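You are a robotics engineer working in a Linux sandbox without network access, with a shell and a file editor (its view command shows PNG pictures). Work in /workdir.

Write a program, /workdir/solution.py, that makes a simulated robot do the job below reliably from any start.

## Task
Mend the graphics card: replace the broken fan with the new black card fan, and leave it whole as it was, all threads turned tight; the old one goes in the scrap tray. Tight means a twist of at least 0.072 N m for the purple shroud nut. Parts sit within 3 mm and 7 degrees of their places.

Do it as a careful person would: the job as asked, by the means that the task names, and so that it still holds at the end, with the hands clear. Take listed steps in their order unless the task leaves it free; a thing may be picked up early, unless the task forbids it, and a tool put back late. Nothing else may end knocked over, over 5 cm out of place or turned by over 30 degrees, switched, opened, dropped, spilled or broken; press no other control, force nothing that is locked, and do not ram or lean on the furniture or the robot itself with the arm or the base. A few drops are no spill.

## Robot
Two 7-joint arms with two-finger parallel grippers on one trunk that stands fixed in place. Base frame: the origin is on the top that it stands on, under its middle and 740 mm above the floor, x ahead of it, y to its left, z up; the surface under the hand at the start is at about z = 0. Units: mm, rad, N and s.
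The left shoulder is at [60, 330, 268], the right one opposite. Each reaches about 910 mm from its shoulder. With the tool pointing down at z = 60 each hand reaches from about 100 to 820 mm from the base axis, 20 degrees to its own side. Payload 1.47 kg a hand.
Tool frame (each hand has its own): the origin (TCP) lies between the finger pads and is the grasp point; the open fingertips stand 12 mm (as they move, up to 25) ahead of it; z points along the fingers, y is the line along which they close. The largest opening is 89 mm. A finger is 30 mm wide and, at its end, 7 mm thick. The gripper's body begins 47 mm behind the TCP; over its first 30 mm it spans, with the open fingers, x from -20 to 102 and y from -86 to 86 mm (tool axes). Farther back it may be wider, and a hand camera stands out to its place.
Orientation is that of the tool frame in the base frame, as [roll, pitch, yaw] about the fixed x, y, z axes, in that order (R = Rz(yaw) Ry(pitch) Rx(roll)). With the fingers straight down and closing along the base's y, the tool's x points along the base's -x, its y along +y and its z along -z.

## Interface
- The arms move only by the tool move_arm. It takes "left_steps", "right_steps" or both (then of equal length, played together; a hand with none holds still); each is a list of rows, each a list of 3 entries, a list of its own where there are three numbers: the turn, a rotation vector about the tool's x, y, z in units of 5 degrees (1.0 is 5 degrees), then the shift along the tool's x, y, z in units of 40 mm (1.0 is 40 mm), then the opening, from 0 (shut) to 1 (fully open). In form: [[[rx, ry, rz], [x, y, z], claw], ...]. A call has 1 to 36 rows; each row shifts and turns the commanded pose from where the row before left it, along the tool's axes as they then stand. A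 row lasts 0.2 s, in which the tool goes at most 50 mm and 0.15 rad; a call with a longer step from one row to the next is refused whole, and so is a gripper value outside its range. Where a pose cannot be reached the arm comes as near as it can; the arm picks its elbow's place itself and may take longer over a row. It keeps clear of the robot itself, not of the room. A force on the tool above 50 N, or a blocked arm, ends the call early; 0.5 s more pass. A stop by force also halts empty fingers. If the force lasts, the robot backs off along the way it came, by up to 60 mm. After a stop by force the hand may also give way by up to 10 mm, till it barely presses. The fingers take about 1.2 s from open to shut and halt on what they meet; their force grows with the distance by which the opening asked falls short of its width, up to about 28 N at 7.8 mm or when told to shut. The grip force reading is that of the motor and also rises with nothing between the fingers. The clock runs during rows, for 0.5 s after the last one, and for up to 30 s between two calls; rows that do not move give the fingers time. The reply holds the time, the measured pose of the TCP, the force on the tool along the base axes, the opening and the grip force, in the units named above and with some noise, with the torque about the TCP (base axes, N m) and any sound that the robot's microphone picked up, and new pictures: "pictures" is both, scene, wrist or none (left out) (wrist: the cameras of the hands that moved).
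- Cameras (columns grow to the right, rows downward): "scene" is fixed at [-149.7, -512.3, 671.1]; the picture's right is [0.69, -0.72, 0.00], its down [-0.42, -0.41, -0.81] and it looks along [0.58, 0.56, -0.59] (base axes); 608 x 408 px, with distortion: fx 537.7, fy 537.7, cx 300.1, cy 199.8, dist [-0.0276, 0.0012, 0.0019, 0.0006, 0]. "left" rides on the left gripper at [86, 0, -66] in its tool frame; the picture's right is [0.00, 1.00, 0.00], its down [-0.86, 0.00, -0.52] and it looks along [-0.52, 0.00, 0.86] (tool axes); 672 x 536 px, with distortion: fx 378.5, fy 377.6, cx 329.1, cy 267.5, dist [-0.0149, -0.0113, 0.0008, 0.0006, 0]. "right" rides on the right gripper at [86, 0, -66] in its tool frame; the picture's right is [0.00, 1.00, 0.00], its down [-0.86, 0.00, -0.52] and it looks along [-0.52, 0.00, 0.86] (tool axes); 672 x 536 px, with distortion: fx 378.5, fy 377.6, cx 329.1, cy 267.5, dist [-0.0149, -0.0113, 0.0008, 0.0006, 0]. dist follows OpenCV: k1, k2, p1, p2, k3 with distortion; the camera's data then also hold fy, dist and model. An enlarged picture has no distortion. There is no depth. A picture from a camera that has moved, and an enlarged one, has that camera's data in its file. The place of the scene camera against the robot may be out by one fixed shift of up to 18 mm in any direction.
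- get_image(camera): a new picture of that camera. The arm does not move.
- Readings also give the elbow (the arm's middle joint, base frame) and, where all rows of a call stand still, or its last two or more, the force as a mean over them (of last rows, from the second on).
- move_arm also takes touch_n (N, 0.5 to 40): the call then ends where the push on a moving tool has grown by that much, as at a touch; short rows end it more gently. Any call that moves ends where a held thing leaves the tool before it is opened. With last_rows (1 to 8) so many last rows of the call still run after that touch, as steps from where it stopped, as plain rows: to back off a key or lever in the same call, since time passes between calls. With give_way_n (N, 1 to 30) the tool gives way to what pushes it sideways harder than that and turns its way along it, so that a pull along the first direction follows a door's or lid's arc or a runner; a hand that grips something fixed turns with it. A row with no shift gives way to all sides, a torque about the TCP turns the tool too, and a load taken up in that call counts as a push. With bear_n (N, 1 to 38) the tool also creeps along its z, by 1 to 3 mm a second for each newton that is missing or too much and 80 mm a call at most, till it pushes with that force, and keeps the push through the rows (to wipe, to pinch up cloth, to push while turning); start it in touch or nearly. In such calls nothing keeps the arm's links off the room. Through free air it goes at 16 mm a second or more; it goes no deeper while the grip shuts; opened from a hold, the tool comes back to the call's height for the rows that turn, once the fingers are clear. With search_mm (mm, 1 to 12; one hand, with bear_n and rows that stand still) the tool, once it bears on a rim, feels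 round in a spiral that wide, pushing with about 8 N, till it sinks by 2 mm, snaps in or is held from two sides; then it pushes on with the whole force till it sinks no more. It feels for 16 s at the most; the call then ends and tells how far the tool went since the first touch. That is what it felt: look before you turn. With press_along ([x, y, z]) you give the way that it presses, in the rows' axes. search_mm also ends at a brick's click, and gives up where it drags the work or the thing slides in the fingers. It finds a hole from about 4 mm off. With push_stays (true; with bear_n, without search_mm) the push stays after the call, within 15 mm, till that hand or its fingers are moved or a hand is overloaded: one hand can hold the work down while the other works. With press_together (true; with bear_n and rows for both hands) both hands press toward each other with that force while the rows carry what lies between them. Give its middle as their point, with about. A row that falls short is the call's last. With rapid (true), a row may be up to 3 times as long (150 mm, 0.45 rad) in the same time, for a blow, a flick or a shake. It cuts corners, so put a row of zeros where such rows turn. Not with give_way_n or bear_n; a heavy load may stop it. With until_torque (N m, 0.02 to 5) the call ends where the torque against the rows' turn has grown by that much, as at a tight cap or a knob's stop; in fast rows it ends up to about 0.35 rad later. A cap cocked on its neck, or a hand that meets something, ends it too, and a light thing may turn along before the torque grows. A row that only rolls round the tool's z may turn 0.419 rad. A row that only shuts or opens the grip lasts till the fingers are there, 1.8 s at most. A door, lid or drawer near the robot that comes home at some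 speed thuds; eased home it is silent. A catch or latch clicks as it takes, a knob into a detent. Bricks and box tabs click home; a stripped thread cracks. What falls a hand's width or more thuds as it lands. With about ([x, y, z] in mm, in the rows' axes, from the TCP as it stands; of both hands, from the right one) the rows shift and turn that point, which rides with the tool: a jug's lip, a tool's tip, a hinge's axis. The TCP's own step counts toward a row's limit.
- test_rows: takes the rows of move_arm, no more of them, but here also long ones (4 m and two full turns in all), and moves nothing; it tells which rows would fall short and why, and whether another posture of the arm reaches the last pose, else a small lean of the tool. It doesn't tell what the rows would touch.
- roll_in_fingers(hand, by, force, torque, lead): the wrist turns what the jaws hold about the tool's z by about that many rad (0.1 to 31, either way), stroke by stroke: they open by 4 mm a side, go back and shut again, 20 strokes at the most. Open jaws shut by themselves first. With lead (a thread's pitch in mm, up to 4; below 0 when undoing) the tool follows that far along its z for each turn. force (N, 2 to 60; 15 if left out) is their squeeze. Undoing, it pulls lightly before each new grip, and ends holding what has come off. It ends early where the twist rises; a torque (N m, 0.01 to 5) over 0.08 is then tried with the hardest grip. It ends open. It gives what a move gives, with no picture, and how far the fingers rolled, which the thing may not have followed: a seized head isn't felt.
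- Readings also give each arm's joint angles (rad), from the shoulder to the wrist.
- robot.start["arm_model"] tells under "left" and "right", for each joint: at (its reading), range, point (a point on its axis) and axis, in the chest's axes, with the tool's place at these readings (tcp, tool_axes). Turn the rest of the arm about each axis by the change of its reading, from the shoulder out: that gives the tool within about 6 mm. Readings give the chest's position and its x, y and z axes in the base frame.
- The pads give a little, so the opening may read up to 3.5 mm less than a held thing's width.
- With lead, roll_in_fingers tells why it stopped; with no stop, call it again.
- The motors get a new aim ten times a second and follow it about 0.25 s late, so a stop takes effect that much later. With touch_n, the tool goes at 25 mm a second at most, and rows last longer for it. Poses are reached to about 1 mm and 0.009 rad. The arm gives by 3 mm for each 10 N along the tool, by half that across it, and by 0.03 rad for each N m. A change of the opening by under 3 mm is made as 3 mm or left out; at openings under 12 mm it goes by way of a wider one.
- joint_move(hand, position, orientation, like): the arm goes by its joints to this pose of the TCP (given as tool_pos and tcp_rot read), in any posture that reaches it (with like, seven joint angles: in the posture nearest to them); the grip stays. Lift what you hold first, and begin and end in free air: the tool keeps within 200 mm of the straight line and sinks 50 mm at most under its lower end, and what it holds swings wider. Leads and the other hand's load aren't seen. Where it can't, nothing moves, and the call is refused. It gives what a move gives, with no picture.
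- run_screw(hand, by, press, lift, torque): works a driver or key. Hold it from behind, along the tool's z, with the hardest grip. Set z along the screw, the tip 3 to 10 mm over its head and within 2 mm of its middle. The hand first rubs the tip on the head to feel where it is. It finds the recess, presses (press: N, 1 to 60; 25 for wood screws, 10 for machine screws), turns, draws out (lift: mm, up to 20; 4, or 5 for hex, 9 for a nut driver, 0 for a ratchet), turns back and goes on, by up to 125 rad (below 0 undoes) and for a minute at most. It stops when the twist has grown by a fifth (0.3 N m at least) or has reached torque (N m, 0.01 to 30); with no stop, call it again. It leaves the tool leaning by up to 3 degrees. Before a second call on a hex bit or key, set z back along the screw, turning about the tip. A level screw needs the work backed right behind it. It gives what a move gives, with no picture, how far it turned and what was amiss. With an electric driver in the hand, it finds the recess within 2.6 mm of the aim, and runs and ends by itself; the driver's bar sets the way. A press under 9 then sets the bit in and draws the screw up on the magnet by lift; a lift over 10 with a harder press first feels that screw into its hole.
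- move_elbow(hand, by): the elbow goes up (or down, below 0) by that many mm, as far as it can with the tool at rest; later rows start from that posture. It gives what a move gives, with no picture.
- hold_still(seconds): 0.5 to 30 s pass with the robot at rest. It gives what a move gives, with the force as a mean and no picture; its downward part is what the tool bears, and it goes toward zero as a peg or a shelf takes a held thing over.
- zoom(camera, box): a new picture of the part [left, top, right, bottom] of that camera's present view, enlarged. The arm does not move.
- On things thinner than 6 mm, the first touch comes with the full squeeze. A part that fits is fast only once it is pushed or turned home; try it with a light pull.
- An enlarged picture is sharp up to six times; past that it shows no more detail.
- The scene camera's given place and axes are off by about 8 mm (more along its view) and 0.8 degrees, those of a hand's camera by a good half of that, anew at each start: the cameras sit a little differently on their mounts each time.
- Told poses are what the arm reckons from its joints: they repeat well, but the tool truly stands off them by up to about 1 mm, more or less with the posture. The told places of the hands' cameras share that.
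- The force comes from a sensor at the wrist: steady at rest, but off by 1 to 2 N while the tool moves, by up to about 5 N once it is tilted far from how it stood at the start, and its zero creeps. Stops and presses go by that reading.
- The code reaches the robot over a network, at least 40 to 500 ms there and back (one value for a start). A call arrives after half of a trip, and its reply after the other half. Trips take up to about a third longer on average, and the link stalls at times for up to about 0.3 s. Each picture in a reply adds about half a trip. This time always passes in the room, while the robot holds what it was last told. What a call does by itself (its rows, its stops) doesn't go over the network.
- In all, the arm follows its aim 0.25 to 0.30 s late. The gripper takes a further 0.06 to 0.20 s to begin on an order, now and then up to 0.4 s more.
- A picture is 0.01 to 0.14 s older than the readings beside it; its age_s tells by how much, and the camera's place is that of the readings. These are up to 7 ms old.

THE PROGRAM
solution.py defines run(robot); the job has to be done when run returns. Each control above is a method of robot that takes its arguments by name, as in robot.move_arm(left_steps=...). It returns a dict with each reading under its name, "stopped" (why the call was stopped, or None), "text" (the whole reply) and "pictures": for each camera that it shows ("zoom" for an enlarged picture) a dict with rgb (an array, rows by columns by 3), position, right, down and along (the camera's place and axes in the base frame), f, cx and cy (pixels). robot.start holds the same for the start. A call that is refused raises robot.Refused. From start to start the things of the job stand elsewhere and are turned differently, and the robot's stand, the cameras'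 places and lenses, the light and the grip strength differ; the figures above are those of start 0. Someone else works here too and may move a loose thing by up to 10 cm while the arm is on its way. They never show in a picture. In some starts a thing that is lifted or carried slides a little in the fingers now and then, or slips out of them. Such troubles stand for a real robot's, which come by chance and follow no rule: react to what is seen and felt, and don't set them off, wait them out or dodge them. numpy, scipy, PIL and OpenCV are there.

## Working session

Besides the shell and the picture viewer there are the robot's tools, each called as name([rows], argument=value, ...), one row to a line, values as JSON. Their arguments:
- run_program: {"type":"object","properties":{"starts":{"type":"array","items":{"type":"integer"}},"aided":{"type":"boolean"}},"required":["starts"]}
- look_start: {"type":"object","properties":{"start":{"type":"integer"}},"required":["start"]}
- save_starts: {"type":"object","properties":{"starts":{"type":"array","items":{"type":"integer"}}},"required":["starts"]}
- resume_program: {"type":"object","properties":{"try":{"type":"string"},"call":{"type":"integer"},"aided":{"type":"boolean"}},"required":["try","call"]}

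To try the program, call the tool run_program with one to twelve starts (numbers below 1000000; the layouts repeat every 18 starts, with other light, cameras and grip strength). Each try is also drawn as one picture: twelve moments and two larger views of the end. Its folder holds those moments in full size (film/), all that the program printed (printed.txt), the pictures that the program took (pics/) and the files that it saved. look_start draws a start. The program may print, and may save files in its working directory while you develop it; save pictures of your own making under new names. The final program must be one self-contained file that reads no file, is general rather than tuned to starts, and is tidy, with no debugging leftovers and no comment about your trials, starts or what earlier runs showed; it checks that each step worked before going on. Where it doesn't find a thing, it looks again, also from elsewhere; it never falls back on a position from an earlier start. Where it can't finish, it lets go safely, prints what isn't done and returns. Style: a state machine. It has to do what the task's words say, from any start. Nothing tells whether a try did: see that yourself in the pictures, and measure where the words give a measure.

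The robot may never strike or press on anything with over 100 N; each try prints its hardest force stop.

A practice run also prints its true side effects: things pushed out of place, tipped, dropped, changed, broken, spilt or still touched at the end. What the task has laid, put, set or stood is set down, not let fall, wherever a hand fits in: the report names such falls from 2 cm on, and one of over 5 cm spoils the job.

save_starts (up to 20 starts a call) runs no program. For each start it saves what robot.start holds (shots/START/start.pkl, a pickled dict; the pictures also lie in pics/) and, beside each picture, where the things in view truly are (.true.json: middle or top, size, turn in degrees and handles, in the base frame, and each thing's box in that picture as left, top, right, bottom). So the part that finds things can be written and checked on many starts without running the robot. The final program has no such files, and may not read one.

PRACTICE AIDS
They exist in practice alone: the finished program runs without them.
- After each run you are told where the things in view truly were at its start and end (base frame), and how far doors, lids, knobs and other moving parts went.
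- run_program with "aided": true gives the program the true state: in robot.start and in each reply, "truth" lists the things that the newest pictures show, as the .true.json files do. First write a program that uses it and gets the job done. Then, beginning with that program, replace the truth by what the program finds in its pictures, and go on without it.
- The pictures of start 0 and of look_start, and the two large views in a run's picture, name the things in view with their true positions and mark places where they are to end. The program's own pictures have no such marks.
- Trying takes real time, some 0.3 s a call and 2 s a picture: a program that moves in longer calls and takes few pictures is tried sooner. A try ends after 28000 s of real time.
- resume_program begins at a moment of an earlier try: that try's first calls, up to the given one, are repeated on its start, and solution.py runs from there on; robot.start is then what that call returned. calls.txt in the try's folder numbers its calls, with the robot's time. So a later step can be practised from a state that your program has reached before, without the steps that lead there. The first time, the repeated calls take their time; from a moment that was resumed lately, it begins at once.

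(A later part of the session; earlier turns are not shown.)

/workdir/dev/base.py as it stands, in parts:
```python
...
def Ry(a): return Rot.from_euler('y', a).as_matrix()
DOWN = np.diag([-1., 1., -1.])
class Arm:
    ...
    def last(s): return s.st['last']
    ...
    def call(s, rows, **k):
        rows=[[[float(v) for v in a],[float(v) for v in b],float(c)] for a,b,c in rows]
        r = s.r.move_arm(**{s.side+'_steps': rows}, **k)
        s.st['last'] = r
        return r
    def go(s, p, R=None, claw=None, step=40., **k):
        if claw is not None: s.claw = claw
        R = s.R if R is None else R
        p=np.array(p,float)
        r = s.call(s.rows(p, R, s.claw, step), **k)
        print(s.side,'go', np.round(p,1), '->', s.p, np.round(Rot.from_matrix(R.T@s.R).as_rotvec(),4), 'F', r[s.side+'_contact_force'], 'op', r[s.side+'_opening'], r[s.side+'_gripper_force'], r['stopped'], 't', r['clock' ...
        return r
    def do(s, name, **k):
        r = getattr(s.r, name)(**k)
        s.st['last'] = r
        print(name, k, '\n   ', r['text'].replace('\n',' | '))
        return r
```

View /workdir/runs/002_start0/pics/006_right.png

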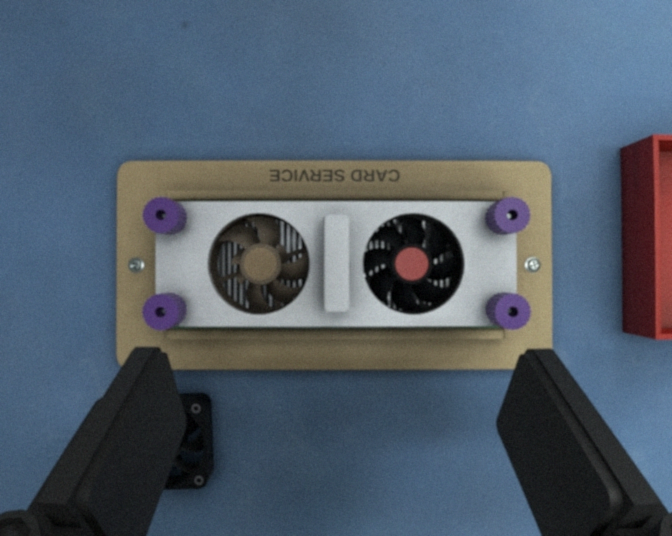

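View /workdir/runs/002_start0/pics/007_zoom.png

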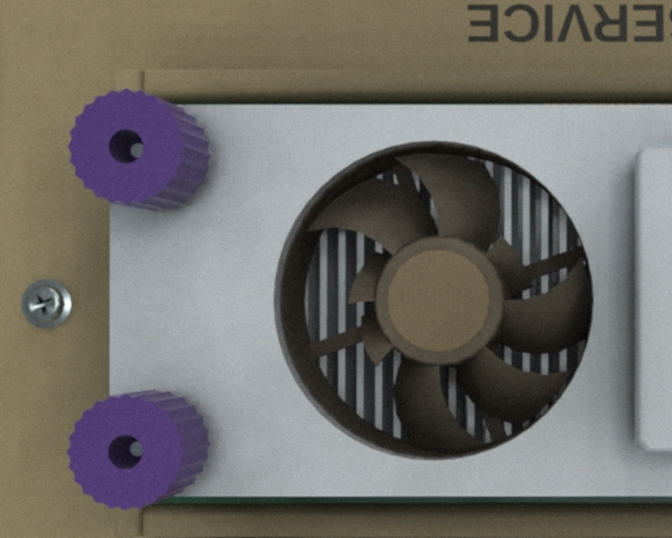

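View /workdir/runs/002_start0/pics/010_right.png

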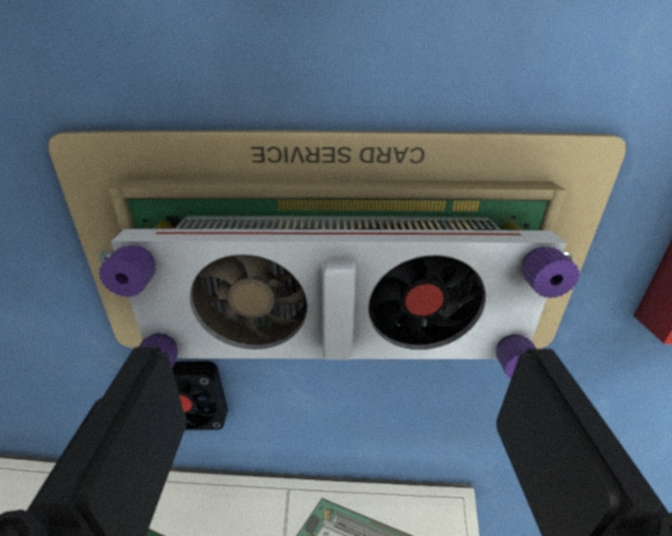

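View /workdir/runs/002_start0/pics/014_right.png

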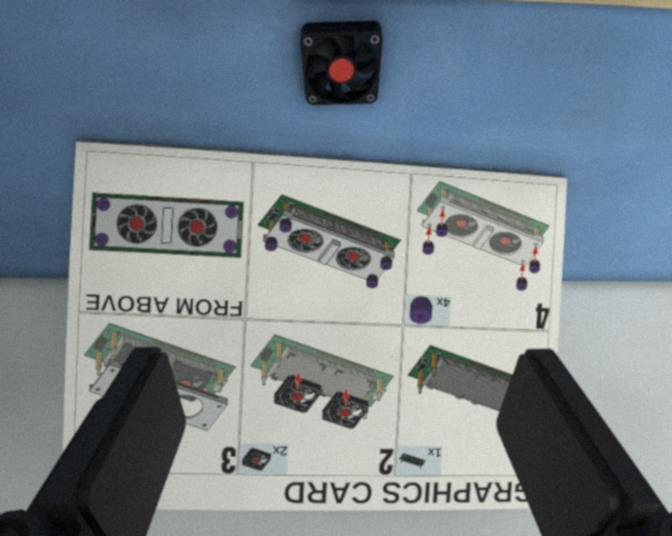

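View /workdir/runs/002_start0/film.png

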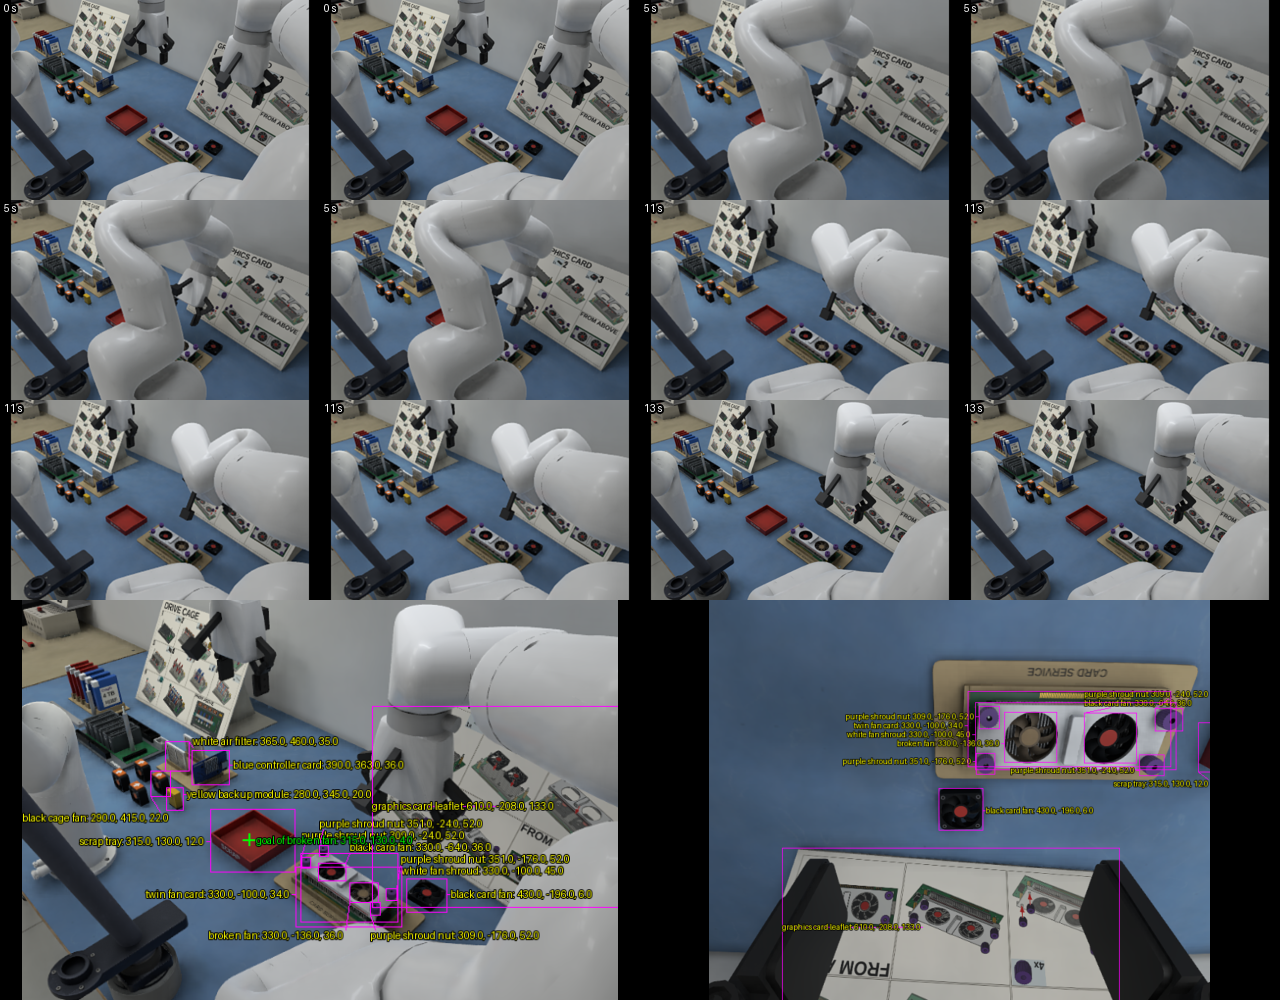

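```bash
cd /workdir; cat dev/base.py > solution.py; cat >> solution.py <<'E'

def run(robot):
    st={'last':robot.start}
    R_=Arm(robot,'right',st); L=Arm(robot,'left',st)
    L.go([380,200,300],DOWN)
    Rv=Ry(np.radians(-45))@DOWN
    R_.go([380,-200,300],DOWN)
    R_.go([440,-200,300],Rv)
    r=robot.get_image(camera='right')
    for b in ([60,20,260,180],[240,20,440,180],[400,20,600,180],[60,160,260,320],[240,160,440,320],[400,160,600,320]):
        r=robot.zoom(camera='right',box=b)
    R_.go([330,-200,300],DOWN)
E
```

```text
(no output)
```

run_program(starts=[0])

```text
start 0: the program ran to its end; ended at 9 s after 11 calls; force stops 0; side effects: none; picture: runs/003_start0/film.png
truly, at the start (base frame, mm): black card fan middle [330.0, -64.0, 36.0], turned -90.0 degrees; black card fan middle [430.0, -196.0, 6.0], turned 92.0 degrees; white fan shroud middle [330.0, -100.0, 45.0], turned -90.0 degrees; purple shroud nut middle [309.0, -24.0, 52.0], turned -90.0 degrees; purple shroud nut middle [351.0, -24.0, 52.0], turned -90.0 degrees; purple shroud nut middle [309.0, -176.0, 52.0], turned -90.0 degrees; purple shroud nut middle [351.0, -176.0, 52.0], turned -90.0 degrees; broken fan middle [330.0, -136.0, 36.0], turned -90.0 degrees; scrap tray top [315.0, 130.0, 4.0], turned -90.0 degrees; scrap tray middle [315.0, 130.0, 12.0], turned -90.0 degrees; twin fan card middle [330.0, -100.0, 34.0], turned -90.0 degrees; graphics card leaflet middle [610.0, -208.0, 133.0], turned -95.0 degrees; blue controller card middle [390.0, 363.0, 36.0], turned -90.0 degrees; yellow backup module middle [280.0, 345.0, 20.0], turned -90.0 degrees
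truly, at the end (base frame, mm): black card fan middle [330.0, -64.0, 36.0], turned -90.0 degrees; black card fan middle [430.0, -196.0, 6.0], turned 92.0 degrees; white fan shroud middle [330.0, -100.0, 45.0], turned -90.0 degrees; purple shroud nut middle [309.0, -24.0, 52.0], turned -90.0 degrees; purple shroud nut middle [351.0, -24.0, 52.0], turned -90.0 degrees; purple shroud nut middle [309.0, -176.0, 52.0], turned -90.0 degrees; purple shroud nut middle [351.0, -176.0, 52.0], turned -90.0 degrees; broken fan middle [330.0, -136.0, 36.0], turned -90.0 degrees; scrap tray top [315.0, 130.0, 4.0], turned -90.0 degrees; twin fan card middle [330.0, -100.0, 34.0], turned -90.0 degrees; blue controller card middle [390.0, 363.0, 36.0], turned -90.0 degrees; scrap tray middle [315.0, 130.0, 12.0], turned -90.0 degrees; yellow backup module middle [280.0, 345.0, 20.0], turned -90.0 degrees; graphics card leaflet middle [610.0, -208.0, 133.0], turned -95.0 degrees; black cage fan middle [290.0, 415.0, 22.0], turned -90.0 degrees; white air filter middle [365.0, 460.0, 35.0], turned -90.0 degrees
left go [380. 200. 300.] -> [379.5 200.7 299.6] [0.0016 0.     0.0006] F [-0.2, -0.1, -0.2] op 88.8 0.0 None t 1.6
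right go [ 380. -200.  300.] -> [ 379.7 -200.1  300.3] [ 0.0006 -0.     -0.0016] F [-0.1, -0.2, 0.0] op 88.8 0.0 None t 2.9
right go [ 440. -200.  300.] -> [ 440.4 -200.1  300.6] [ 0.0011 -0.0016  0.0047] F [0.1, -0.3, 0.1] op 88.8 0.1 None t 4.8
right go [ 330. -200.  300.] -> [ 330.4 -201.4  300.2] [-0.0016 -0.002  -0.0036] F [0.1, 0.1, 0.0] op 88.8 0.0 None t 8.7
```

```bash
cd /workdir; d=$(ls -d runs/*|tail -1); ls $d/pics; python3 -c "
from PIL import Image
import glob
fs=sorted(glob.glob('$d/pics/*zoom.png'))
W=Image.new('RGB',(672*3,538*2))
for i,f in enumerate(fs): W.paste(Image.open(f),((i%3)*672,(i//3)*538))
W.rotate(180).save('tmp/leaf.png')
"
```

```text
000_left.json
000_left.png
000_right.json
000_right.png
000_scene.json
000_scene.png
004_right.json
004_right.png
005_zoom.json
005_zoom.png
007_zoom.json
007_zoom.png
008_zoom.json
008_zoom.png
009_zoom.json
009_zoom.png
010_zoom.json
010_zoom.png
011_zoom.json
011_zoom.png
```

View /workdir/tmp/leaf.png

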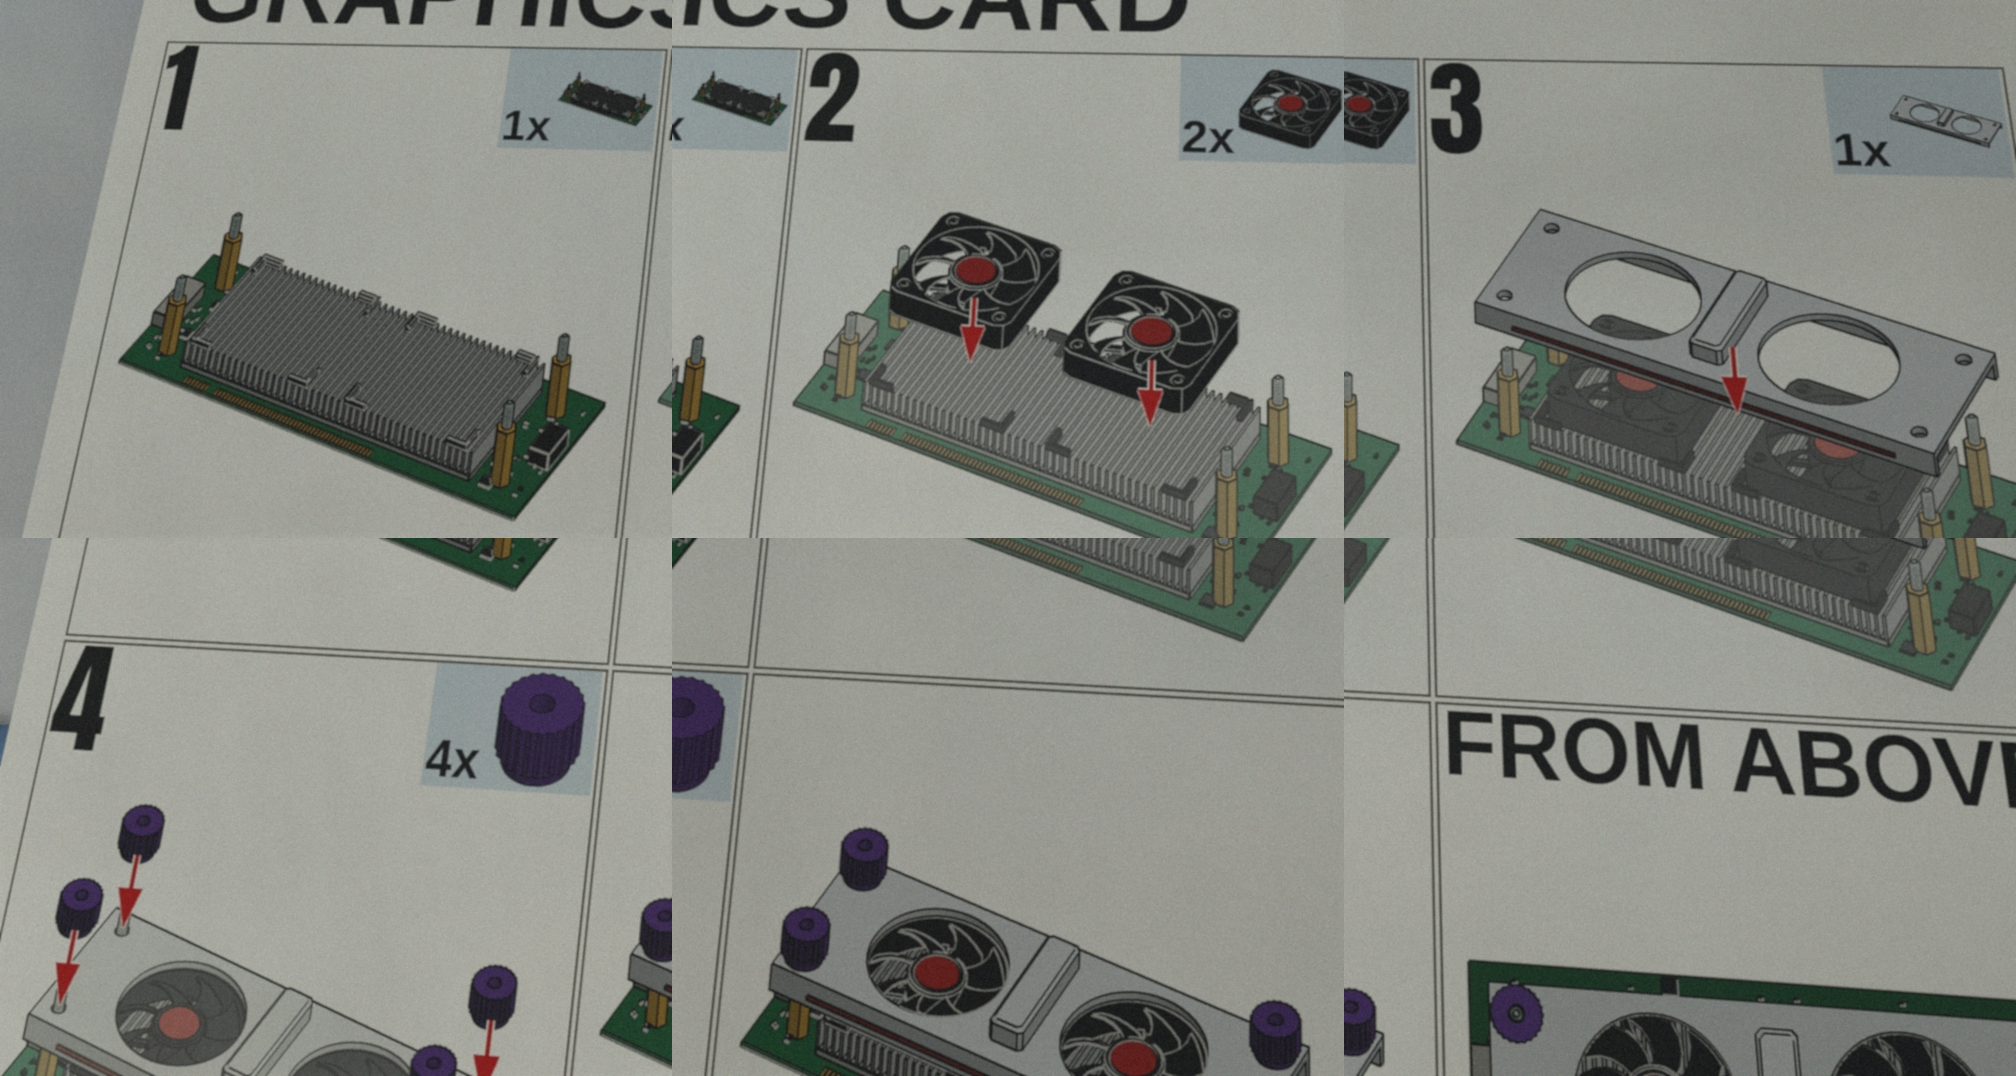

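```bash
cd /workdir; cat dev/base.py > solution.py; cat >> solution.py <<'E'

def run(robot):
    st={'last':robot.start}
    R_=Arm(robot,'right',st); L=Arm(robot,'left',st)
    L.go([380,250,300],DOWN)
    R_.go([300,-290,100],DOWN)
    for op in (89,70,58,50,36,24,16,10,0):
        R_.go([300,-290,34],DOWN,claw=op/89)
        R_.do('hold_still',seconds=1)
        r=R_.go([300,-290,5],DOWN,step=1.5,touch_n=3)
        print(op, r['text'].replace('\n',' | '))
        r=R_.do('hold_still',seconds=.5)
        R_.go([300,-290,34],DOWN)
        robot.get_image(camera='right')
    R_.go([300,-290,120],DOWN,claw=30/89)
    R_.go([351,-176,120],DOWN)
    R_.go([351,-176,72],DOWN,step=10,touch_n=5)
    robot.get_image(camera='right')
    r=R_.do('roll_in_fingers',hand='right',by=-6.28,lead=-1.0)
    r=robot.get_image(camera='right')
    print([t for t in r['truth'] if 'nut' in t['name']])
    robot.get_image(camera='scene')
E
```

```text
(no output)
```

run_program(starts=[0], aided=true)

```text
start 0: the program ran to its end; ended at 117 s after 63 calls; force stops 0; side effects: none; picture: runs/004_start0/film.png
truly, at the start (base frame, mm): black card fan middle [330.0, -64.0, 36.0], turned -90.0 degrees; black card fan middle [430.0, -196.0, 6.0], turned 92.0 degrees; white fan shroud middle [330.0, -100.0, 45.0], turned -90.0 degrees; purple shroud nut middle [309.0, -24.0, 52.0], turned -90.0 degrees; purple shroud nut middle [351.0, -24.0, 52.0], turned -90.0 degrees; purple shroud nut middle [309.0, -176.0, 52.0], turned -90.0 degrees; purple shroud nut middle [351.0, -176.0, 52.0], turned -90.0 degrees; broken fan middle [330.0, -136.0, 36.0], turned -90.0 degrees; scrap tray top [315.0, 130.0, 4.0], turned -90.0 degrees; scrap tray middle [315.0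, 130.0, 12.0], turned -90.0 degrees; twin fan card middle [330.0, -100.0, 34.0], turned -90.0 degrees; graphics card leaflet middle [610.0, -208.0, 133.0], turned -95.0 degrees; blue controller card middle [390.0, 363.0, 36.0], turned -90.0 degrees; yellow backup module middle [280.0, 345.0, 20.0], turned -90.0 degrees
truly, at the end (base frame, mm): black card fan middle [330.0, -64.0, 36.0], turned -90.0 degrees; black card fan middle [430.0, -196.0, 6.0], turned 92.0 degrees; white fan shroud middle [330.0, -100.0, 45.0], turned -90.0 degrees; purple shroud nut middle [309.0, -24.0, 52.0], turned -90.0 degrees; purple shroud nut middle [351.0, -24.0, 52.0], turned -90.0 degrees; purple shroud nut middle [310.0, -176.0, 52.0], turned -90.0 degrees; purple shroud nut middle [352.0, -176.0, 52.0], turned -91.0 degrees; broken fan middle [330.0, -136.0, 36.0], turned -90.0 degrees; scrap tray top [315.0, 130.0, 4.0], turned -90.0 degrees; twin fan card middle [330.0, -100.0, 34.0], turned -90.0 degrees; graphics card leaflet middle [610.0, -208.0, 133.0], turned -95.0 degrees; blue controller card middle [390.0, 363.0, 36.0], turned -90.0 degrees; yellow backup module middle [280.0, 345.0, 20.0], turned -90.0 degrees; scrap tray middle [315.0, 130.0, 12.0], turned -90.0 degrees; black cage fan middle [290.0, 415.0, 22.0], turned -90.0 degrees; white air filter middle [365.0, 460.0, 35.0], turned -90.0 degrees
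 -2.777] | left_elbow: [-21.9, 394.0, 547.0] | right_tool_pos: [300.5, -289.8, 24.5] | right_tcp_rot: [-3.138, -0.003, 3.142] | right_contact_force: [0.1, 0.1, 0.1] | right_mean force: [0.11, 0.12, 0.23] | right_moment: [-0.02, 0.0, 0.0] | right_opening: 0.0 | right_gripper_force: 22.2 | right_joint angles: [1.162, -0.574, -1.29, 2.96, -1.049, 0.651, -2.271] | right_elbow: [48.2, -485.1, 521.9] | chest position: [-0.0, 0.1, 267.9] | chest axes: [[1.0, 0.0, 0.0], [0.0, 1.0, 0.0], [0.0, 0.0, 1.0]]
right go [ 300. -290.   34.] -> [ 299.2 -290.4   33.5] [-0.0036 -0.004   0.0004] F [0.0, 0.0, -0.2] op 0.0 22.1 None t 76.8
right go [ 300. -290.  120.] -> [ 300.4 -289.2  120.1] [-0.0004 -0.003   0.0004] F [-0.3, 0.1, -0.2] op 30.0 0.0 None t 78.5
right go [ 351. -176.  120.] -> [ 351.5 -176.   119.6] [0.0056 0.007  0.0004] F [-0.3, 0.5, 0.4] op 30.0 0.1 None t 80.0
right go [ 351. -176.   72.] -> [ 350.8 -176.3   72.4] [-0.0036 -0.      0.0006] F [-0.1, 0.0, 0.0] op 30.0 0.1 None t 82.6
roll_in_fingers {'hand': 'right', 'by': -6.28, 'lead': -1.0} 
    clock: 115.9 | left_tool_pos: [380.3, 249.6, 299.6] | left_tcp_rot: [3.141, 0.0, 3.141] | left_contact_force: [-0.3, 0.3, 0.0] | left_mean force: [-0.26, 0.13, 0.01] | left_moment: [-0.04, -0.06, 0.0] | left_opening: 88.8 | left_gripper_force: 0.0 | left_joint angles: [0.541, -0.527, -0.234, 2.309, -0.119, 1.347, -2.777] | left_elbow: [-21.9, 394.1, 547.0] | right_tool_pos: [351.9, -175.7, 73.4] | right_tcp_rot: [3.137, -0.007, 3.133] | right_contact_force: [0.0, 0.0, -0.1] | right_mean force: [-0.02, -0.14, -0.23] | right_moment: [-0.01, -0.01, 0.0] | right_opening: 24.8 | right_gripper_force: 0.0 | right_joint angles: [1.321, -0.248, -0.887, 2.721, -0.325, 0.607, -2.414] | right_elbow: [90.0, -378.1, 560.0] | chest position: [-0.0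, 0.1, 267.9] | chest axes: [[1.0, 0.0, 0.0], [0.0, 1.0, 0.0], [0.0, 0.0, 1.0]] | fingers rolled: -6.283 | strokes: 3
[{'name': 'purple shroud nut', 'centre': [309.0, -24.0, 52.0], 'size': [16.0, 16.0, 13.0], 'yaw': -90.0, 'tilt': 0, 'foot_top_z': [45.0, 58.0]}, {'name': 'purple shroud nut', 'centre': [351.0, -24.0, 52.0], 'size': [16.0, 16.0, 13.0], 'yaw': -90.0, 'tilt': 0, 'foot_top_z': [45.0, 58.0]}, {'name': 'purple shroud nut', 'centre': [310.0, -176.0, 52.0], 'size': [16.0, 16.0, 13.0], 'yaw': -90.0, 'tilt': 0, 'foot_top_z': [45.0, 58.0]}, {'name': 'purple shroud nut', 'centre': [352.0, -176.0, 52.0], 'size': [16.0, 16.0, 13.0], 'yaw': -91.0, 'tilt': 0, 'foot_top_z': [46.0, 59.0]}]
```

```bash
cd /workdir; d=runs/004_start0; grep -E "^right go|^[0-9]+ clock" $d/printed.txt | sed -E 's/left_[^|]*\|//g; s/chest.*\]\]//; s/right_(joint|elbow)[^|]*\|//g' | cut -c1-330; grep -o "right_tool_pos: [^|]*| [^|]*| [^|]*| right_mean force[^|]*" $d/printed.txt; ls $d/pics
```

```text
right go [ 300. -290.  100.] -> [ 300.1 -289.8   99.7] [ 0.0006 -0.     -0.0016] F [0.1, 0.0, -0.2] op 88.8 0.0 None t 4.4
right go [ 300. -290.   34.] -> [ 299.2 -290.4   34.4] [ 0.0004  0.002  -0.0016] F [-0.1, -0.2, -0.1] op 88.8 0.1 None t 5.5
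right go [ 300. -290.    5.] -> [ 300.1 -289.9   12.3] [-0.0004  0.     -0.0016] F [0.1, 0.4, 0.5] op 88.8 0.1 stopped in row 17 (right hand): the force on the tool changed by as much as was asked; the commanded pose now lies on the row's line, as far along as the tool got t 11.1
89 clock: 11.1 |         right_tool_pos: [300.1, -289.9, 12.3] | right_tcp_rot: [-3.142, 0.0, -3.14] | right_contact_force: [0.1, 0.4, 0.5] | right_moment: [-0.01, 0.01, 0.0] | right_opening: 88.8 | right_gripper_force: 0.1 |   right joints allow a turn about the tool's z of: [5.934, -0.873] |  | stopped in row 17 (right hand): 
right go [ 300. -290.   34.] -> [ 300.  -290.4   34.2] [-0.0066  0.004   0.0066] F [0.1, -0.1, -0.2] op 88.8 0.1 None t 13.2
right go [ 300. -290.   34.] -> [ 299.4 -289.5   33.6] [ 0.0056  0.005  -0.0016] F [0.1, -0.2, -0.2] op 69.9 0.0 None t 14.9
right go [ 300. -290.    5.] -> [ 299.5 -289.8   18.8] [-0.0006  0.     -0.0016] F [0.2, -0.4, 0.9] op 69.9 0.2 stopped in row 13 (right hand): the force on the tool changed by as much as was asked; the commanded pose now lies on the row's line, as far along as the tool got t 19.8
70 clock: 19.8 |         right_tool_pos: [299.5, -289.8, 18.8] | right_tcp_rot: [3.141, 0.0, -3.14] | right_contact_force: [0.2, -0.4, 0.9] | right_moment: [0.04, 0.01, 0.01] | right_opening: 69.9 | right_gripper_force: 0.2 |   right joints allow a turn about the tool's z of: [6.283, -0.873] |  | stopped in row 13 (right hand): 
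right go [ 300. -290.   34.] -> [ 299.6 -290.8   33.6] [-0.0006  0.     -0.0016] F [-0.1, 0.1, 0.0] op 69.9 0.0 None t 21.9
right go [ 300. -290.   34.] -> [ 300.1 -289.3   34. ] [-0.0006  0.     -0.0016] F [0.1, -0.1, -0.1] op 58.0 0.0 None t 23.7
right go [ 300. -290.    5.] -> [ 300.5 -288.9   21.6] [-0.0006  0.     -0.0016] F [0.1, -0.1, 0.4] op 58.0 0.1 stopped in row 11 (right hand): the force on the tool changed by as much as was asked; the commanded pose now lies on the row's line, as far along as the tool got t 28.3
58 clock: 28.3 |         right_tool_pos: [300.5, -288.9, 21.6] | right_tcp_rot: [3.141, 0.0, -3.14] | right_contact_force: [0.1, -0.1, 0.4] | right_moment: [0.01, 0.02, 0.01] | right_opening: 58.0 | right_gripper_force: 0.1 |   right joints allow a turn about the tool's z of: [6.283, -0.873] |  | stopped in row 11 (right hand): 
right go [ 300. -290.   34.] -> [ 300.  -290.6   33.4] [-0.0006 -0.002  -0.0016] F [0.0, 0.0, -0.2] op 58.0 0.1 None t 30.4
right go [ 300. -290.   34.] -> [ 299.6 -290.2   34.3] [0.0004 0.     0.0076] F [0.0, -0.1, -0.2] op 50.1 0.0 None t 31.6
right go [ 300. -290.    5.] -> [ 300.3 -289.9   23. ] [0.0006 0.     0.0036] F [0.0, 0.0, 0.1] op 50.1 0.1 stopped in row 10 (right hand): the force on the tool changed by as much as was asked; the commanded pose now lies on the row's line, as far along as the tool got t 35.9
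50 clock: 35.9 |         right_tool_pos: [300.3, -289.9, 23.0] | right_tcp_rot: [-3.141, 0.0, 3.138] | right_contact_force: [0.0, 0.0, 0.1] | right_moment: [0.0, 0.0, 0.0] | right_opening: 50.1 | right_gripper_force: 0.1 |   right joints allow a turn about the tool's z of: [6.283, -0.873] |  | stopped in row 10 (right hand): the
right go [ 300. -290.   34.] -> [ 299.9 -289.9   34.1] [0.0006 0.     0.0016] F [0.0, -0.2, -0.1] op 50.1 0.0 None t 38.0
right go [ 300. -290.   34.] -> [ 299.9 -289.9   34.1] [-0.0006  0.     -0.0056] F [0.0, -0.1, -0.1] op 36.0 0.2 None t 39.7
right go [ 300. -290.    5.] -> [ 300.  -289.8   24.4] [-0.0006  0.     -0.0056] F [0.2, -0.3, 0.4] op 36.0 0.1 stopped in row 8 (right hand): the force on the tool changed by as much as was asked; the commanded pose now lies on the row's line, as far along as the tool got t 43.7
36 clock: 43.7 |         right_tool_pos: [300.0, -289.8, 24.4] | right_tcp_rot: [3.141, 0.0, -3.136] | right_contact_force: [0.2, -0.3, 0.4] | right_moment: [0.07, 0.02, -0.01] | right_opening: 36.0 | right_gripper_force: 0.1 |   right joints allow a turn about the tool's z of: [6.283, -0.873] |  | stopped in row 8 (right hand):
right go [ 300. -290.   34.] -> [ 299.6 -289.8   33.6] [ 0.0006 -0.002   0.0036] F [-0.1, -0.2, -0.3] op 36.0 0.1 None t 45.8
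right go [ 300. -290.   34.] -> [ 300.4 -290.7   34.7] [0.0006 0.     0.0036] F [-0.2, -0.1, -0.3] op 24.1 0.2 None t 47.5
right go [ 300. -290.    5.] -> [ 300.8 -290.9   25.1] [0.0006 0.     0.0036] F [0.0, -0.3, 0.1] op 24.1 0.0 stopped in row 8 (right hand): the force on the tool changed by as much as was asked; the commanded pose now lies on the row's line, as far along as the tool got t 51.5
24 clock: 51.5 |         right_tool_pos: [300.8, -290.9, 25.1] | right_tcp_rot: [-3.141, 0.0, 3.138] | right_contact_force: [0.0, -0.3, 0.1] | right_moment: [0.04, -0.02, -0.01] | right_opening: 24.1 | right_gripper_force: 0.0 |   right joints allow a turn about the tool's z of: [6.283, -0.873] |  | stopped in row 8 (right hand)
right go [ 300. -290.   34.] -> [ 299.4 -289.4   33.7] [-0.0006 -0.002  -0.0046] F [0.0, -0.2, -0.3] op 24.1 0.0 None t 53.6
right go [ 300. -290.   34.] -> [ 299.9 -289.9   34.4] [ 0.0036  0.003  -0.0016] F [0.1, -0.2, -0.2] op 16.0 0.1 None t 55.4
right go [ 300. -290.    5.] -> [ 300.2 -289.9   25.3] [ 0.0036  0.003  -0.0016] F [-0.3, -0.1, 0.6] op 16.0 0.0 stopped in row 8 (right hand): the force on the tool changed by as much as was asked; the commanded pose now lies on the row's line, as far along as the tool got t 59.4
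16 clock: 59.4 |         right_tool_pos: [300.2, -289.9, 25.3] | right_tcp_rot: [-3.138, -0.003, -3.14] | right_contact_force: [-0.3, -0.1, 0.6] | right_moment: [0.01, -0.01, 0.0] | right_opening: 16.0 | right_gripper_force: 0.0 |   right joints allow a turn about the tool's z of: [6.283, -0.873] |  | stopped in row 8 (right han
right go [ 300. -290.   34.] -> [ 299.6 -289.9   34.2] [-0.0016 -0.003  -0.0016] F [-0.1, -0.1, 0.0] op 16.0 0.1 None t 61.5
right go [ 300. -290.   34.] -> [ 300.6 -291.    34. ] [-0.0016 -0.003   0.0004] F [-0.1, -0.1, -0.1] op 10.0 0.1 None t 63.2
right go [ 300. -290.    5.] -> [ 301.2 -290.2   25.4] [-0.0016  0.009  -0.0004] F [0.0, -0.1, 0.0] op 10.0 0.0 stopped in row 8 (right hand): the force on the tool changed by as much as was asked; the commanded pose now lies on the row's line, as far along as the tool got t 67.2
10 clock: 67.2 |         right_tool_pos: [301.2, -290.2, 25.4] | right_tcp_rot: [3.14, -0.009, 3.142] | right_contact_force: [0.0, -0.1, 0.0] | right_moment: [0.02, 0.01, 0.0] | right_opening: 10.0 | right_gripper_force: 0.0 |   right joints allow a turn about the tool's z of: [6.283, -0.873] |  | stopped in row 8 (right hand): 
right go [ 300. -290.   34.] -> [ 299.2 -290.1   33.8] [-0.0016 -0.004   0.0006] F [-0.2, -0.1, -0.2] op 10.0 0.0 None t 69.3
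right go [ 300. -290.   34.] -> [ 300.6 -290.5   33.8] [-0.0016 -0.004   0.0006] F [0.0, -0.2, -0.2] op 0.0 22.7 None t 70.5
right go [ 300. -290.    5.] -> [ 300.6 -289.8   24.5] [ 0.0036  0.002  -0.0004] F [0.0, 0.0, 0.1] op 0.0 22.4 stopped in row 9 (right hand): the force on the tool changed by as much as was asked; the commanded pose now lies on the row's line, as far along as the tool got t 74.7
0 clock: 74.7 |         right_tool_pos: [300.6, -289.8, 24.5] | right_tcp_rot: [-3.138, -0.002, 3.142] | right_contact_force: [0.0, 0.0, 0.1] | right_moment: [-0.01, 0.01, 0.0] | right_opening: 0.0 | right_gripper_force: 22.4 |   right joints allow a turn about the tool's z of: [6.283, -0.873] |  | stopped in row 9 (right hand):
right go [ 300. -290.   34.] -> [ 299.2 -290.4   33.5] [-0.0036 -0.004   0.0004] F [0.0, 0.0, -0.2] op 0.0 22.1 None t 76.8
right go [ 300. -290.  120.] -> [ 300.4 -289.2  120.1] [-0.0004 -0.003   0.0004] F [-0.3, 0.1, -0.2] op 30.0 0.0 None t 78.5
right go [ 351. -176.  120.] -> [ 351.5 -176.   119.6] [0.0056 0.007  0.0004] F [-0.3, 0.5, 0.4] op 30.0 0.1 None t 80.0
right go [ 351. -176.   72.] -> [ 350.8 -176.3   72.4] [-0.0036 -0.      0.0006] F [-0.1, 0.0, 0.0] op 30.0 0.1 None t 82.6
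right_tool_pos: [299.2, -290.4, 34.5] | right_tcp_rot: [-3.142, 0.002, -3.14] | right_contact_force: [-0.1, -0.1, 0.0] | right_mean force: [-0.04, -0.13, -0.01] 
right_tool_pos: [300.0, -289.9, 12.4] | right_tcp_rot: [-3.142, 0.002, -3.14] | right_contact_force: [0.2, -0.1, 0.5] | right_mean force: [0.22, -0.01, 0.41] 
right_tool_pos: [299.4, -289.5, 33.6] | right_tcp_rot: [-3.136, -0.005, -3.14] | right_contact_force: [0.0, -0.2, -0.2] | right_mean force: [0.05, -0.17, -0.22] 
right_tool_pos: [299.5, -289.8, 18.8] | right_tcp_rot: [3.141, 0.0, -3.14] | right_contact_force: [0.3, -0.4, 0.8] | right_mean force: [0.29, -0.39, 0.76] 
right_tool_pos: [300.1, -289.2, 33.9] | right_tcp_rot: [3.141, 0.0, -3.14] | right_contact_force: [0.1, -0.1, -0.2] | right_mean force: [0.02, -0.08, -0.14] 
right_tool_pos: [300.5, -288.9, 21.6] | right_tcp_rot: [3.141, 0.0, -3.14] | right_contact_force: [0.1, 0.0, 0.1] | right_mean force: [0.15, -0.04, 0.2] 
right_tool_pos: [299.7, -290.2, 34.3] | right_tcp_rot: [3.142, 0.0, 3.134] | right_contact_force: [0.0, -0.1, -0.2] | right_mean force: [0.02, -0.05, -0.16] 
right_tool_pos: [300.2, -289.9, 23.0] | right_tcp_rot: [-3.141, 0.0, 3.138] | right_contact_force: [0.0, 0.0, 0.3] | right_mean force: [0.08, -0.03, 0.23] 
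right_tool_pos: [299.9, -289.9, 34.1] | right_tcp_rot: [3.141, 0.0, -3.136] | right_contact_force: [0.1, -0.2, -0.1] | right_mean force: [0.05, -0.1, -0.1] 
right_tool_pos: [299.9, -289.8, 24.4] | right_tcp_rot: [3.141, 0.0, -3.136] | right_contact_force: [0.2, -0.3, 0.2] | right_mean force: [0.19, -0.25, 0.29] 
right_tool_pos: [300.4, -290.7, 34.7] | right_tcp_rot: [-3.141, 0.0, 3.138] | right_contact_force: [-0.2, -0.2, -0.3] | right_mean force: [-0.19, -0.14, -0.29] 
right_tool_pos: [300.6, -290.8, 25.1] | right_tcp_rot: [-3.141, 0.0, 3.138] | right_contact_force: [0.1, -0.2, 0.0] | right_mean force: [0.03, -0.3, 0.01] 
right_tool_pos: [299.9, -289.9, 34.4] | right_tcp_rot: [-3.138, -0.003, -3.14] | right_contact_force: [0.1, -0.2, -0.1] | right_mean force: [0.08, -0.2, -0.17] 
right_tool_pos: [300.2, -289.9, 25.3] | right_tcp_rot: [-3.138, -0.003, -3.14] | right_contact_force: [-0.3, 0.0, 0.7] | right_mean force: [-0.26, -0.01, 0.7] 
right_tool_pos: [300.6, -291.0, 34.0] | right_tcp_rot: [3.14, 0.003, -3.142] | right_contact_force: [-0.2, 0.0, 0.0] | right_mean force: [-0.11, -0.05, -0.08] 
right_tool_pos: [301.2, -290.2, 25.4] | right_tcp_rot: [3.14, -0.009, 3.142] | right_contact_force: [0.0, -0.2, 0.0] | right_mean force: [-0.03, -0.17, 0.03] 
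right_tool_pos: [300.5, -290.3, 33.8] | right_tcp_rot: [3.14, 0.004, 3.141] | right_contact_force: [0.0, -0.2, -0.1] | right_mean force: [-0.01, -0.16, -0.1] 
right_tool_pos: [300.5, -289.8, 24.5] | right_tcp_rot: [-3.138, -0.003, 3.142] | right_contact_force: [0.1, 0.1, 0.1] | right_mean force: [0.11, 0.12, 0.23] 
right_tool_pos: [351.9, -175.7, 73.4] | right_tcp_rot: [3.137, -0.007, 3.133] | right_contact_force: [0.0, 0.0, -0.1] | right_mean force: [-0.02, -0.14, -0.23] 
000_left.json
000_left.png
000_right.json
000_right.png
000_scene.json
000_scene.png
010_right.json
010_right.png
018_right.json
018_right.png
025_right.json
025_right.png
032_right.json
032_right.png
040_right.json
040_right.png
047_right.json
047_right.png
054_right.json
054_right.png
062_right.json
062_right.png
069_right.json
069_right.png
074_right.json
074_right.png
077_right.json
077_right.png
078_scene.json
078_scene.png
```

```bash
cd /workdir; sed -i "s/print(name, k, .*/print(name, k, '\\\\n   ', brief(r, s.side))/" dev/base.py; cat >> dev/base.py <<'E'

def brief(r, side):
    other = 'left' if side=='right' else 'right'
    return ' | '.join(l for l in r['text'].split('\n') if not l.startswith(other) and not l.startswith('chest') and 'elbow' not in l and 'joint angles' not in l)
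def tru(r, key):
    for t in r.get('truth', []):
        if key in t['name'] and 'centre' in t: print('    T', t['name'], t['centre'], t['yaw'], t['tilt'], t['foot_top_z'])
E
cat dev/base.py > solution.py; cat >> solution.py <<'E'

def run(robot):
    st={'last':robot.start}
    R_=Arm(robot,'right',st); L=Arm(robot,'left',st)
    r=R_.do('roll_in_fingers',hand='right',by=-31,lead=-1.0)
    print({k:v for k,v in r.items() if k not in('text','truth')})
    r=robot.get_image(camera='right'); tru(r,'nut')
    if R_.last['right_opening']>20:
        r=R_.do('roll_in_fingers',hand='right',by=-31,lead=-1.0)
        r=robot.get_image(camera='right'); tru(r,'nut')
    R_.claw=0
    r=R_.call([[[0,0,0],[0,0,-0.25],0]]*3); print(brief(r,'right'))
    r=robot.get_image(camera='right'); tru(r,'nut')
    robot.zoom(camera='right',box=[240,260,420,420])
    for k in range(3):
        r=R_.call([[[0,0,0],[0,0,0],0]]); print(brief(r,'right'))
    for d in (0.2,0.2,0.2,-0.2,-0.2,0.5,0.5,-0.5,-0.5,1,1,-1,-1,3,-3,3,-3,10,-10,10,-10):
        p=R_.p
        r=R_.call([[[0,0,0],[0,d/40,0],0]]); print(d, R_.p, np.round(R_.p-p,1), r['right_tcp_rot'])
E
tail -3 runs/004_start0/calls.txt
```

```text
61 115.9 s roll_in_fingers
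62 116.1 s get_image
63 116.4 s get_image
```

resume_program(try="004_start0", call=63, aided=true)

```text
start 0: the program ran to its end; ended at 288 s after 31 calls; force stops 0; side effects: gc nut3 is still touched; picture: runs/005_start0/film.png
truly, at the start (base frame, mm): black card fan middle [330.0, -64.0, 36.0], turned -90.0 degrees; black card fan middle [430.0, -196.0, 6.0], turned 92.0 degrees; white fan shroud middle [330.0, -100.0, 45.0], turned -90.0 degrees; purple shroud nut middle [309.0, -24.0, 52.0], turned -90.0 degrees; purple shroud nut middle [351.0, -24.0, 52.0], turned -90.0 degrees; purple shroud nut middle [309.0, -176.0, 52.0], turned -90.0 degrees; purple shroud nut middle [351.0, -176.0, 52.0], turned -90.0 degrees; broken fan middle [330.0, -136.0, 36.0], turned -90.0 degrees; scrap tray top [315.0, 130.0, 4.0], turned -90.0 degrees; scrap tray middle [315.0, 130.0, 12.0], turned -90.0 degrees; twin fan card middle [330.0, -100.0, 34.0], turned -90.0 degrees; graphics card leaflet middle [610.0, -208.0, 133.0], turned -95.0 degrees; blue controller card middle [390.0, 363.0, 36.0], turned -90.0 degrees; yellow backup module middle [280.0, 345.0, 20.0], turned -90.0 degrees
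truly, at the end (base frame, mm): black card fan middle [330.0, -64.0, 36.0], turned -90.0 degrees; black card fan middle [430.0, -196.0, 6.0], turned 92.0 degrees; white fan shroud middle [330.0, -100.0, 45.0], turned -90.0 degrees; purple shroud nut middle [309.0, -24.0, 52.0], turned -90.0 degrees; purple shroud nut middle [351.0, -24.0, 52.0], turned -90.0 degrees; purple shroud nut middle [309.0, -176.0, 52.0], turned -90.0 degrees; purple shroud nut middle [352.0, -177.0, 91.0], turned -42.0 degrees; broken fan middle [330.0, -136.0, 36.0], turned -90.0 degrees; scrap tray top [315.0, 130.0, 4.0], turned -90.0 degrees; twin fan card middle [330.0, -100.0, 34.0], turned -90.0 degrees; graphics card leaflet middle [610.0, -208.0, 133.0], turned -95.0 degrees; blue controller card middle [390.0, 363.0, 36.0], turned -90.0 degrees; yellow backup module middle [280.0, 345.0, 20.0], turned -90.0 degrees; scrap tray middle [315.0, 130.0, 12.0], turned -90.0 degrees; black cage fan middle [290.0, 415.0, 22.0], turned -90.0 degrees; white air filter middle [365.0, 460.0, 35.0], turned -90.0 degrees
52.0] -90.0 0 [45.0, 58.0]
    T purple shroud nut [309.0, -176.0, 52.0] -90.0 0 [45.0, 58.0]
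    T purple shroud nut [352.0, -177.0, 91.0] -42.0 0 [84.0, 97.0]
clock: 266.5 | right_tool_pos: [351.0, -178.1, 112.6] | right_tcp_rot: [3.133, 0.003, -2.271] | right_contact_force: [-0.1, -0.1, 0.0] | right_mean force: [-0.05, -0.06, 0.05] | right_moment: [0.02, -0.03, -0.01] | right_opening: 16.0 | right_gripper_force: 28.1 | right joints allow a turn about the tool's z of: [6.283, -0.349]
clock: 267.5 | right_tool_pos: [351.0, -178.1, 112.6] | right_tcp_rot: [3.133, 0.003, -2.271] | right_contact_force: [-0.1, 0.1, 0.1] | right_mean force: [-0.08, -0.07, 0.09] | right_moment: [-0.01, -0.01, -0.01] | right_opening: 16.0 | right_gripper_force: 27.9 | right joints allow a turn about the tool's z of: [6.283, -0.349]
clock: 268.4 | right_tool_pos: [351.0, -178.1, 112.6] | right_tcp_rot: [3.133, 0.003, -2.271] | right_contact_force: [-0.1, -0.2, 0.1] | right_mean force: [-0.06, -0.05, 0.13] | right_moment: [0.03, -0.01, -0.01] | right_opening: 16.0 | right_gripper_force: 27.4 | right joints allow a turn about the tool's z of: [6.283, -0.349]
0.2 [ 351.  -177.9  112.7] [0.  0.2 0.1] [3.133, 0.003, -2.271]
0.2 [ 350.5 -177.2  112.6] [-0.5  0.7 -0.1] [3.133, 0.003, -2.271]
0.2 [ 350.6 -177.3  112.6] [ 0.1 -0.1  0. ] [3.133, 0.003, -2.271]
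-0.2 [ 350.6 -177.3  112.6] [0. 0. 0.] [3.133, 0.003, -2.271]
-0.2 [ 350.6 -177.3  112.6] [0. 0. 0.] [3.133, 0.003, -2.271]
0.5 [ 350.6 -177.3  112.6] [0. 0. 0.] [3.133, 0.003, -2.271]
0.5 [ 350.6 -177.3  112.6] [0. 0. 0.] [3.133, 0.003, -2.271]
-0.5 [ 350.6 -177.3  112.6] [0. 0. 0.] [3.133, 0.003, -2.271]
-0.5 [ 350.6 -177.3  112.6] [0. 0. 0.] [3.133, 0.003, -2.271]
1 [ 350.6 -177.3  112.6] [0. 0. 0.] [3.133, 0.003, -2.271]
1 [ 349.6 -176.4  112.4] [-1.   0.9 -0.2] [3.133, 0.003, -2.271]
-1 [ 349.7 -176.4  112.5] [0.1 0.  0.1] [3.133, 0.003, -2.271]
-1 [ 350.7 -177.2  112.8] [ 1.  -0.8  0.3] [3.133, 0.003, -2.271]
3 [ 348.6 -175.3  112.4] [-2.1  1.9 -0.4] [3.133, 0.003, -2.271]
-3 [ 351.  -177.7  112.9] [ 2.4 -2.4  0.5] [3.133, 0.003, -2.271]
3 [ 348.4 -175.6  112.4] [-2.6  2.1 -0.5] [3.133, 0.003, -2.271]
-3 [ 351.5 -177.3  112.7] [ 3.1 -1.7  0.3] [3.133, 0.003, -2.271]
10 [ 343.1 -170.8  112.5] [-8.4  6.5 -0.2] [3.134, 0.004, -2.269]
-10 [ 351.4 -177.7  112.7] [ 8.3 -6.9  0.2] [3.133, 0.004, -2.271]
10 [ 343.4 -170.9  112.7] [-8.   6.8  0. ] [3.135, 0.004, -2.269]
-10 [ 350.8 -177.5  112.6] [ 7.4 -6.6 -0.1] [3.133, 0.003, -2.271]
```

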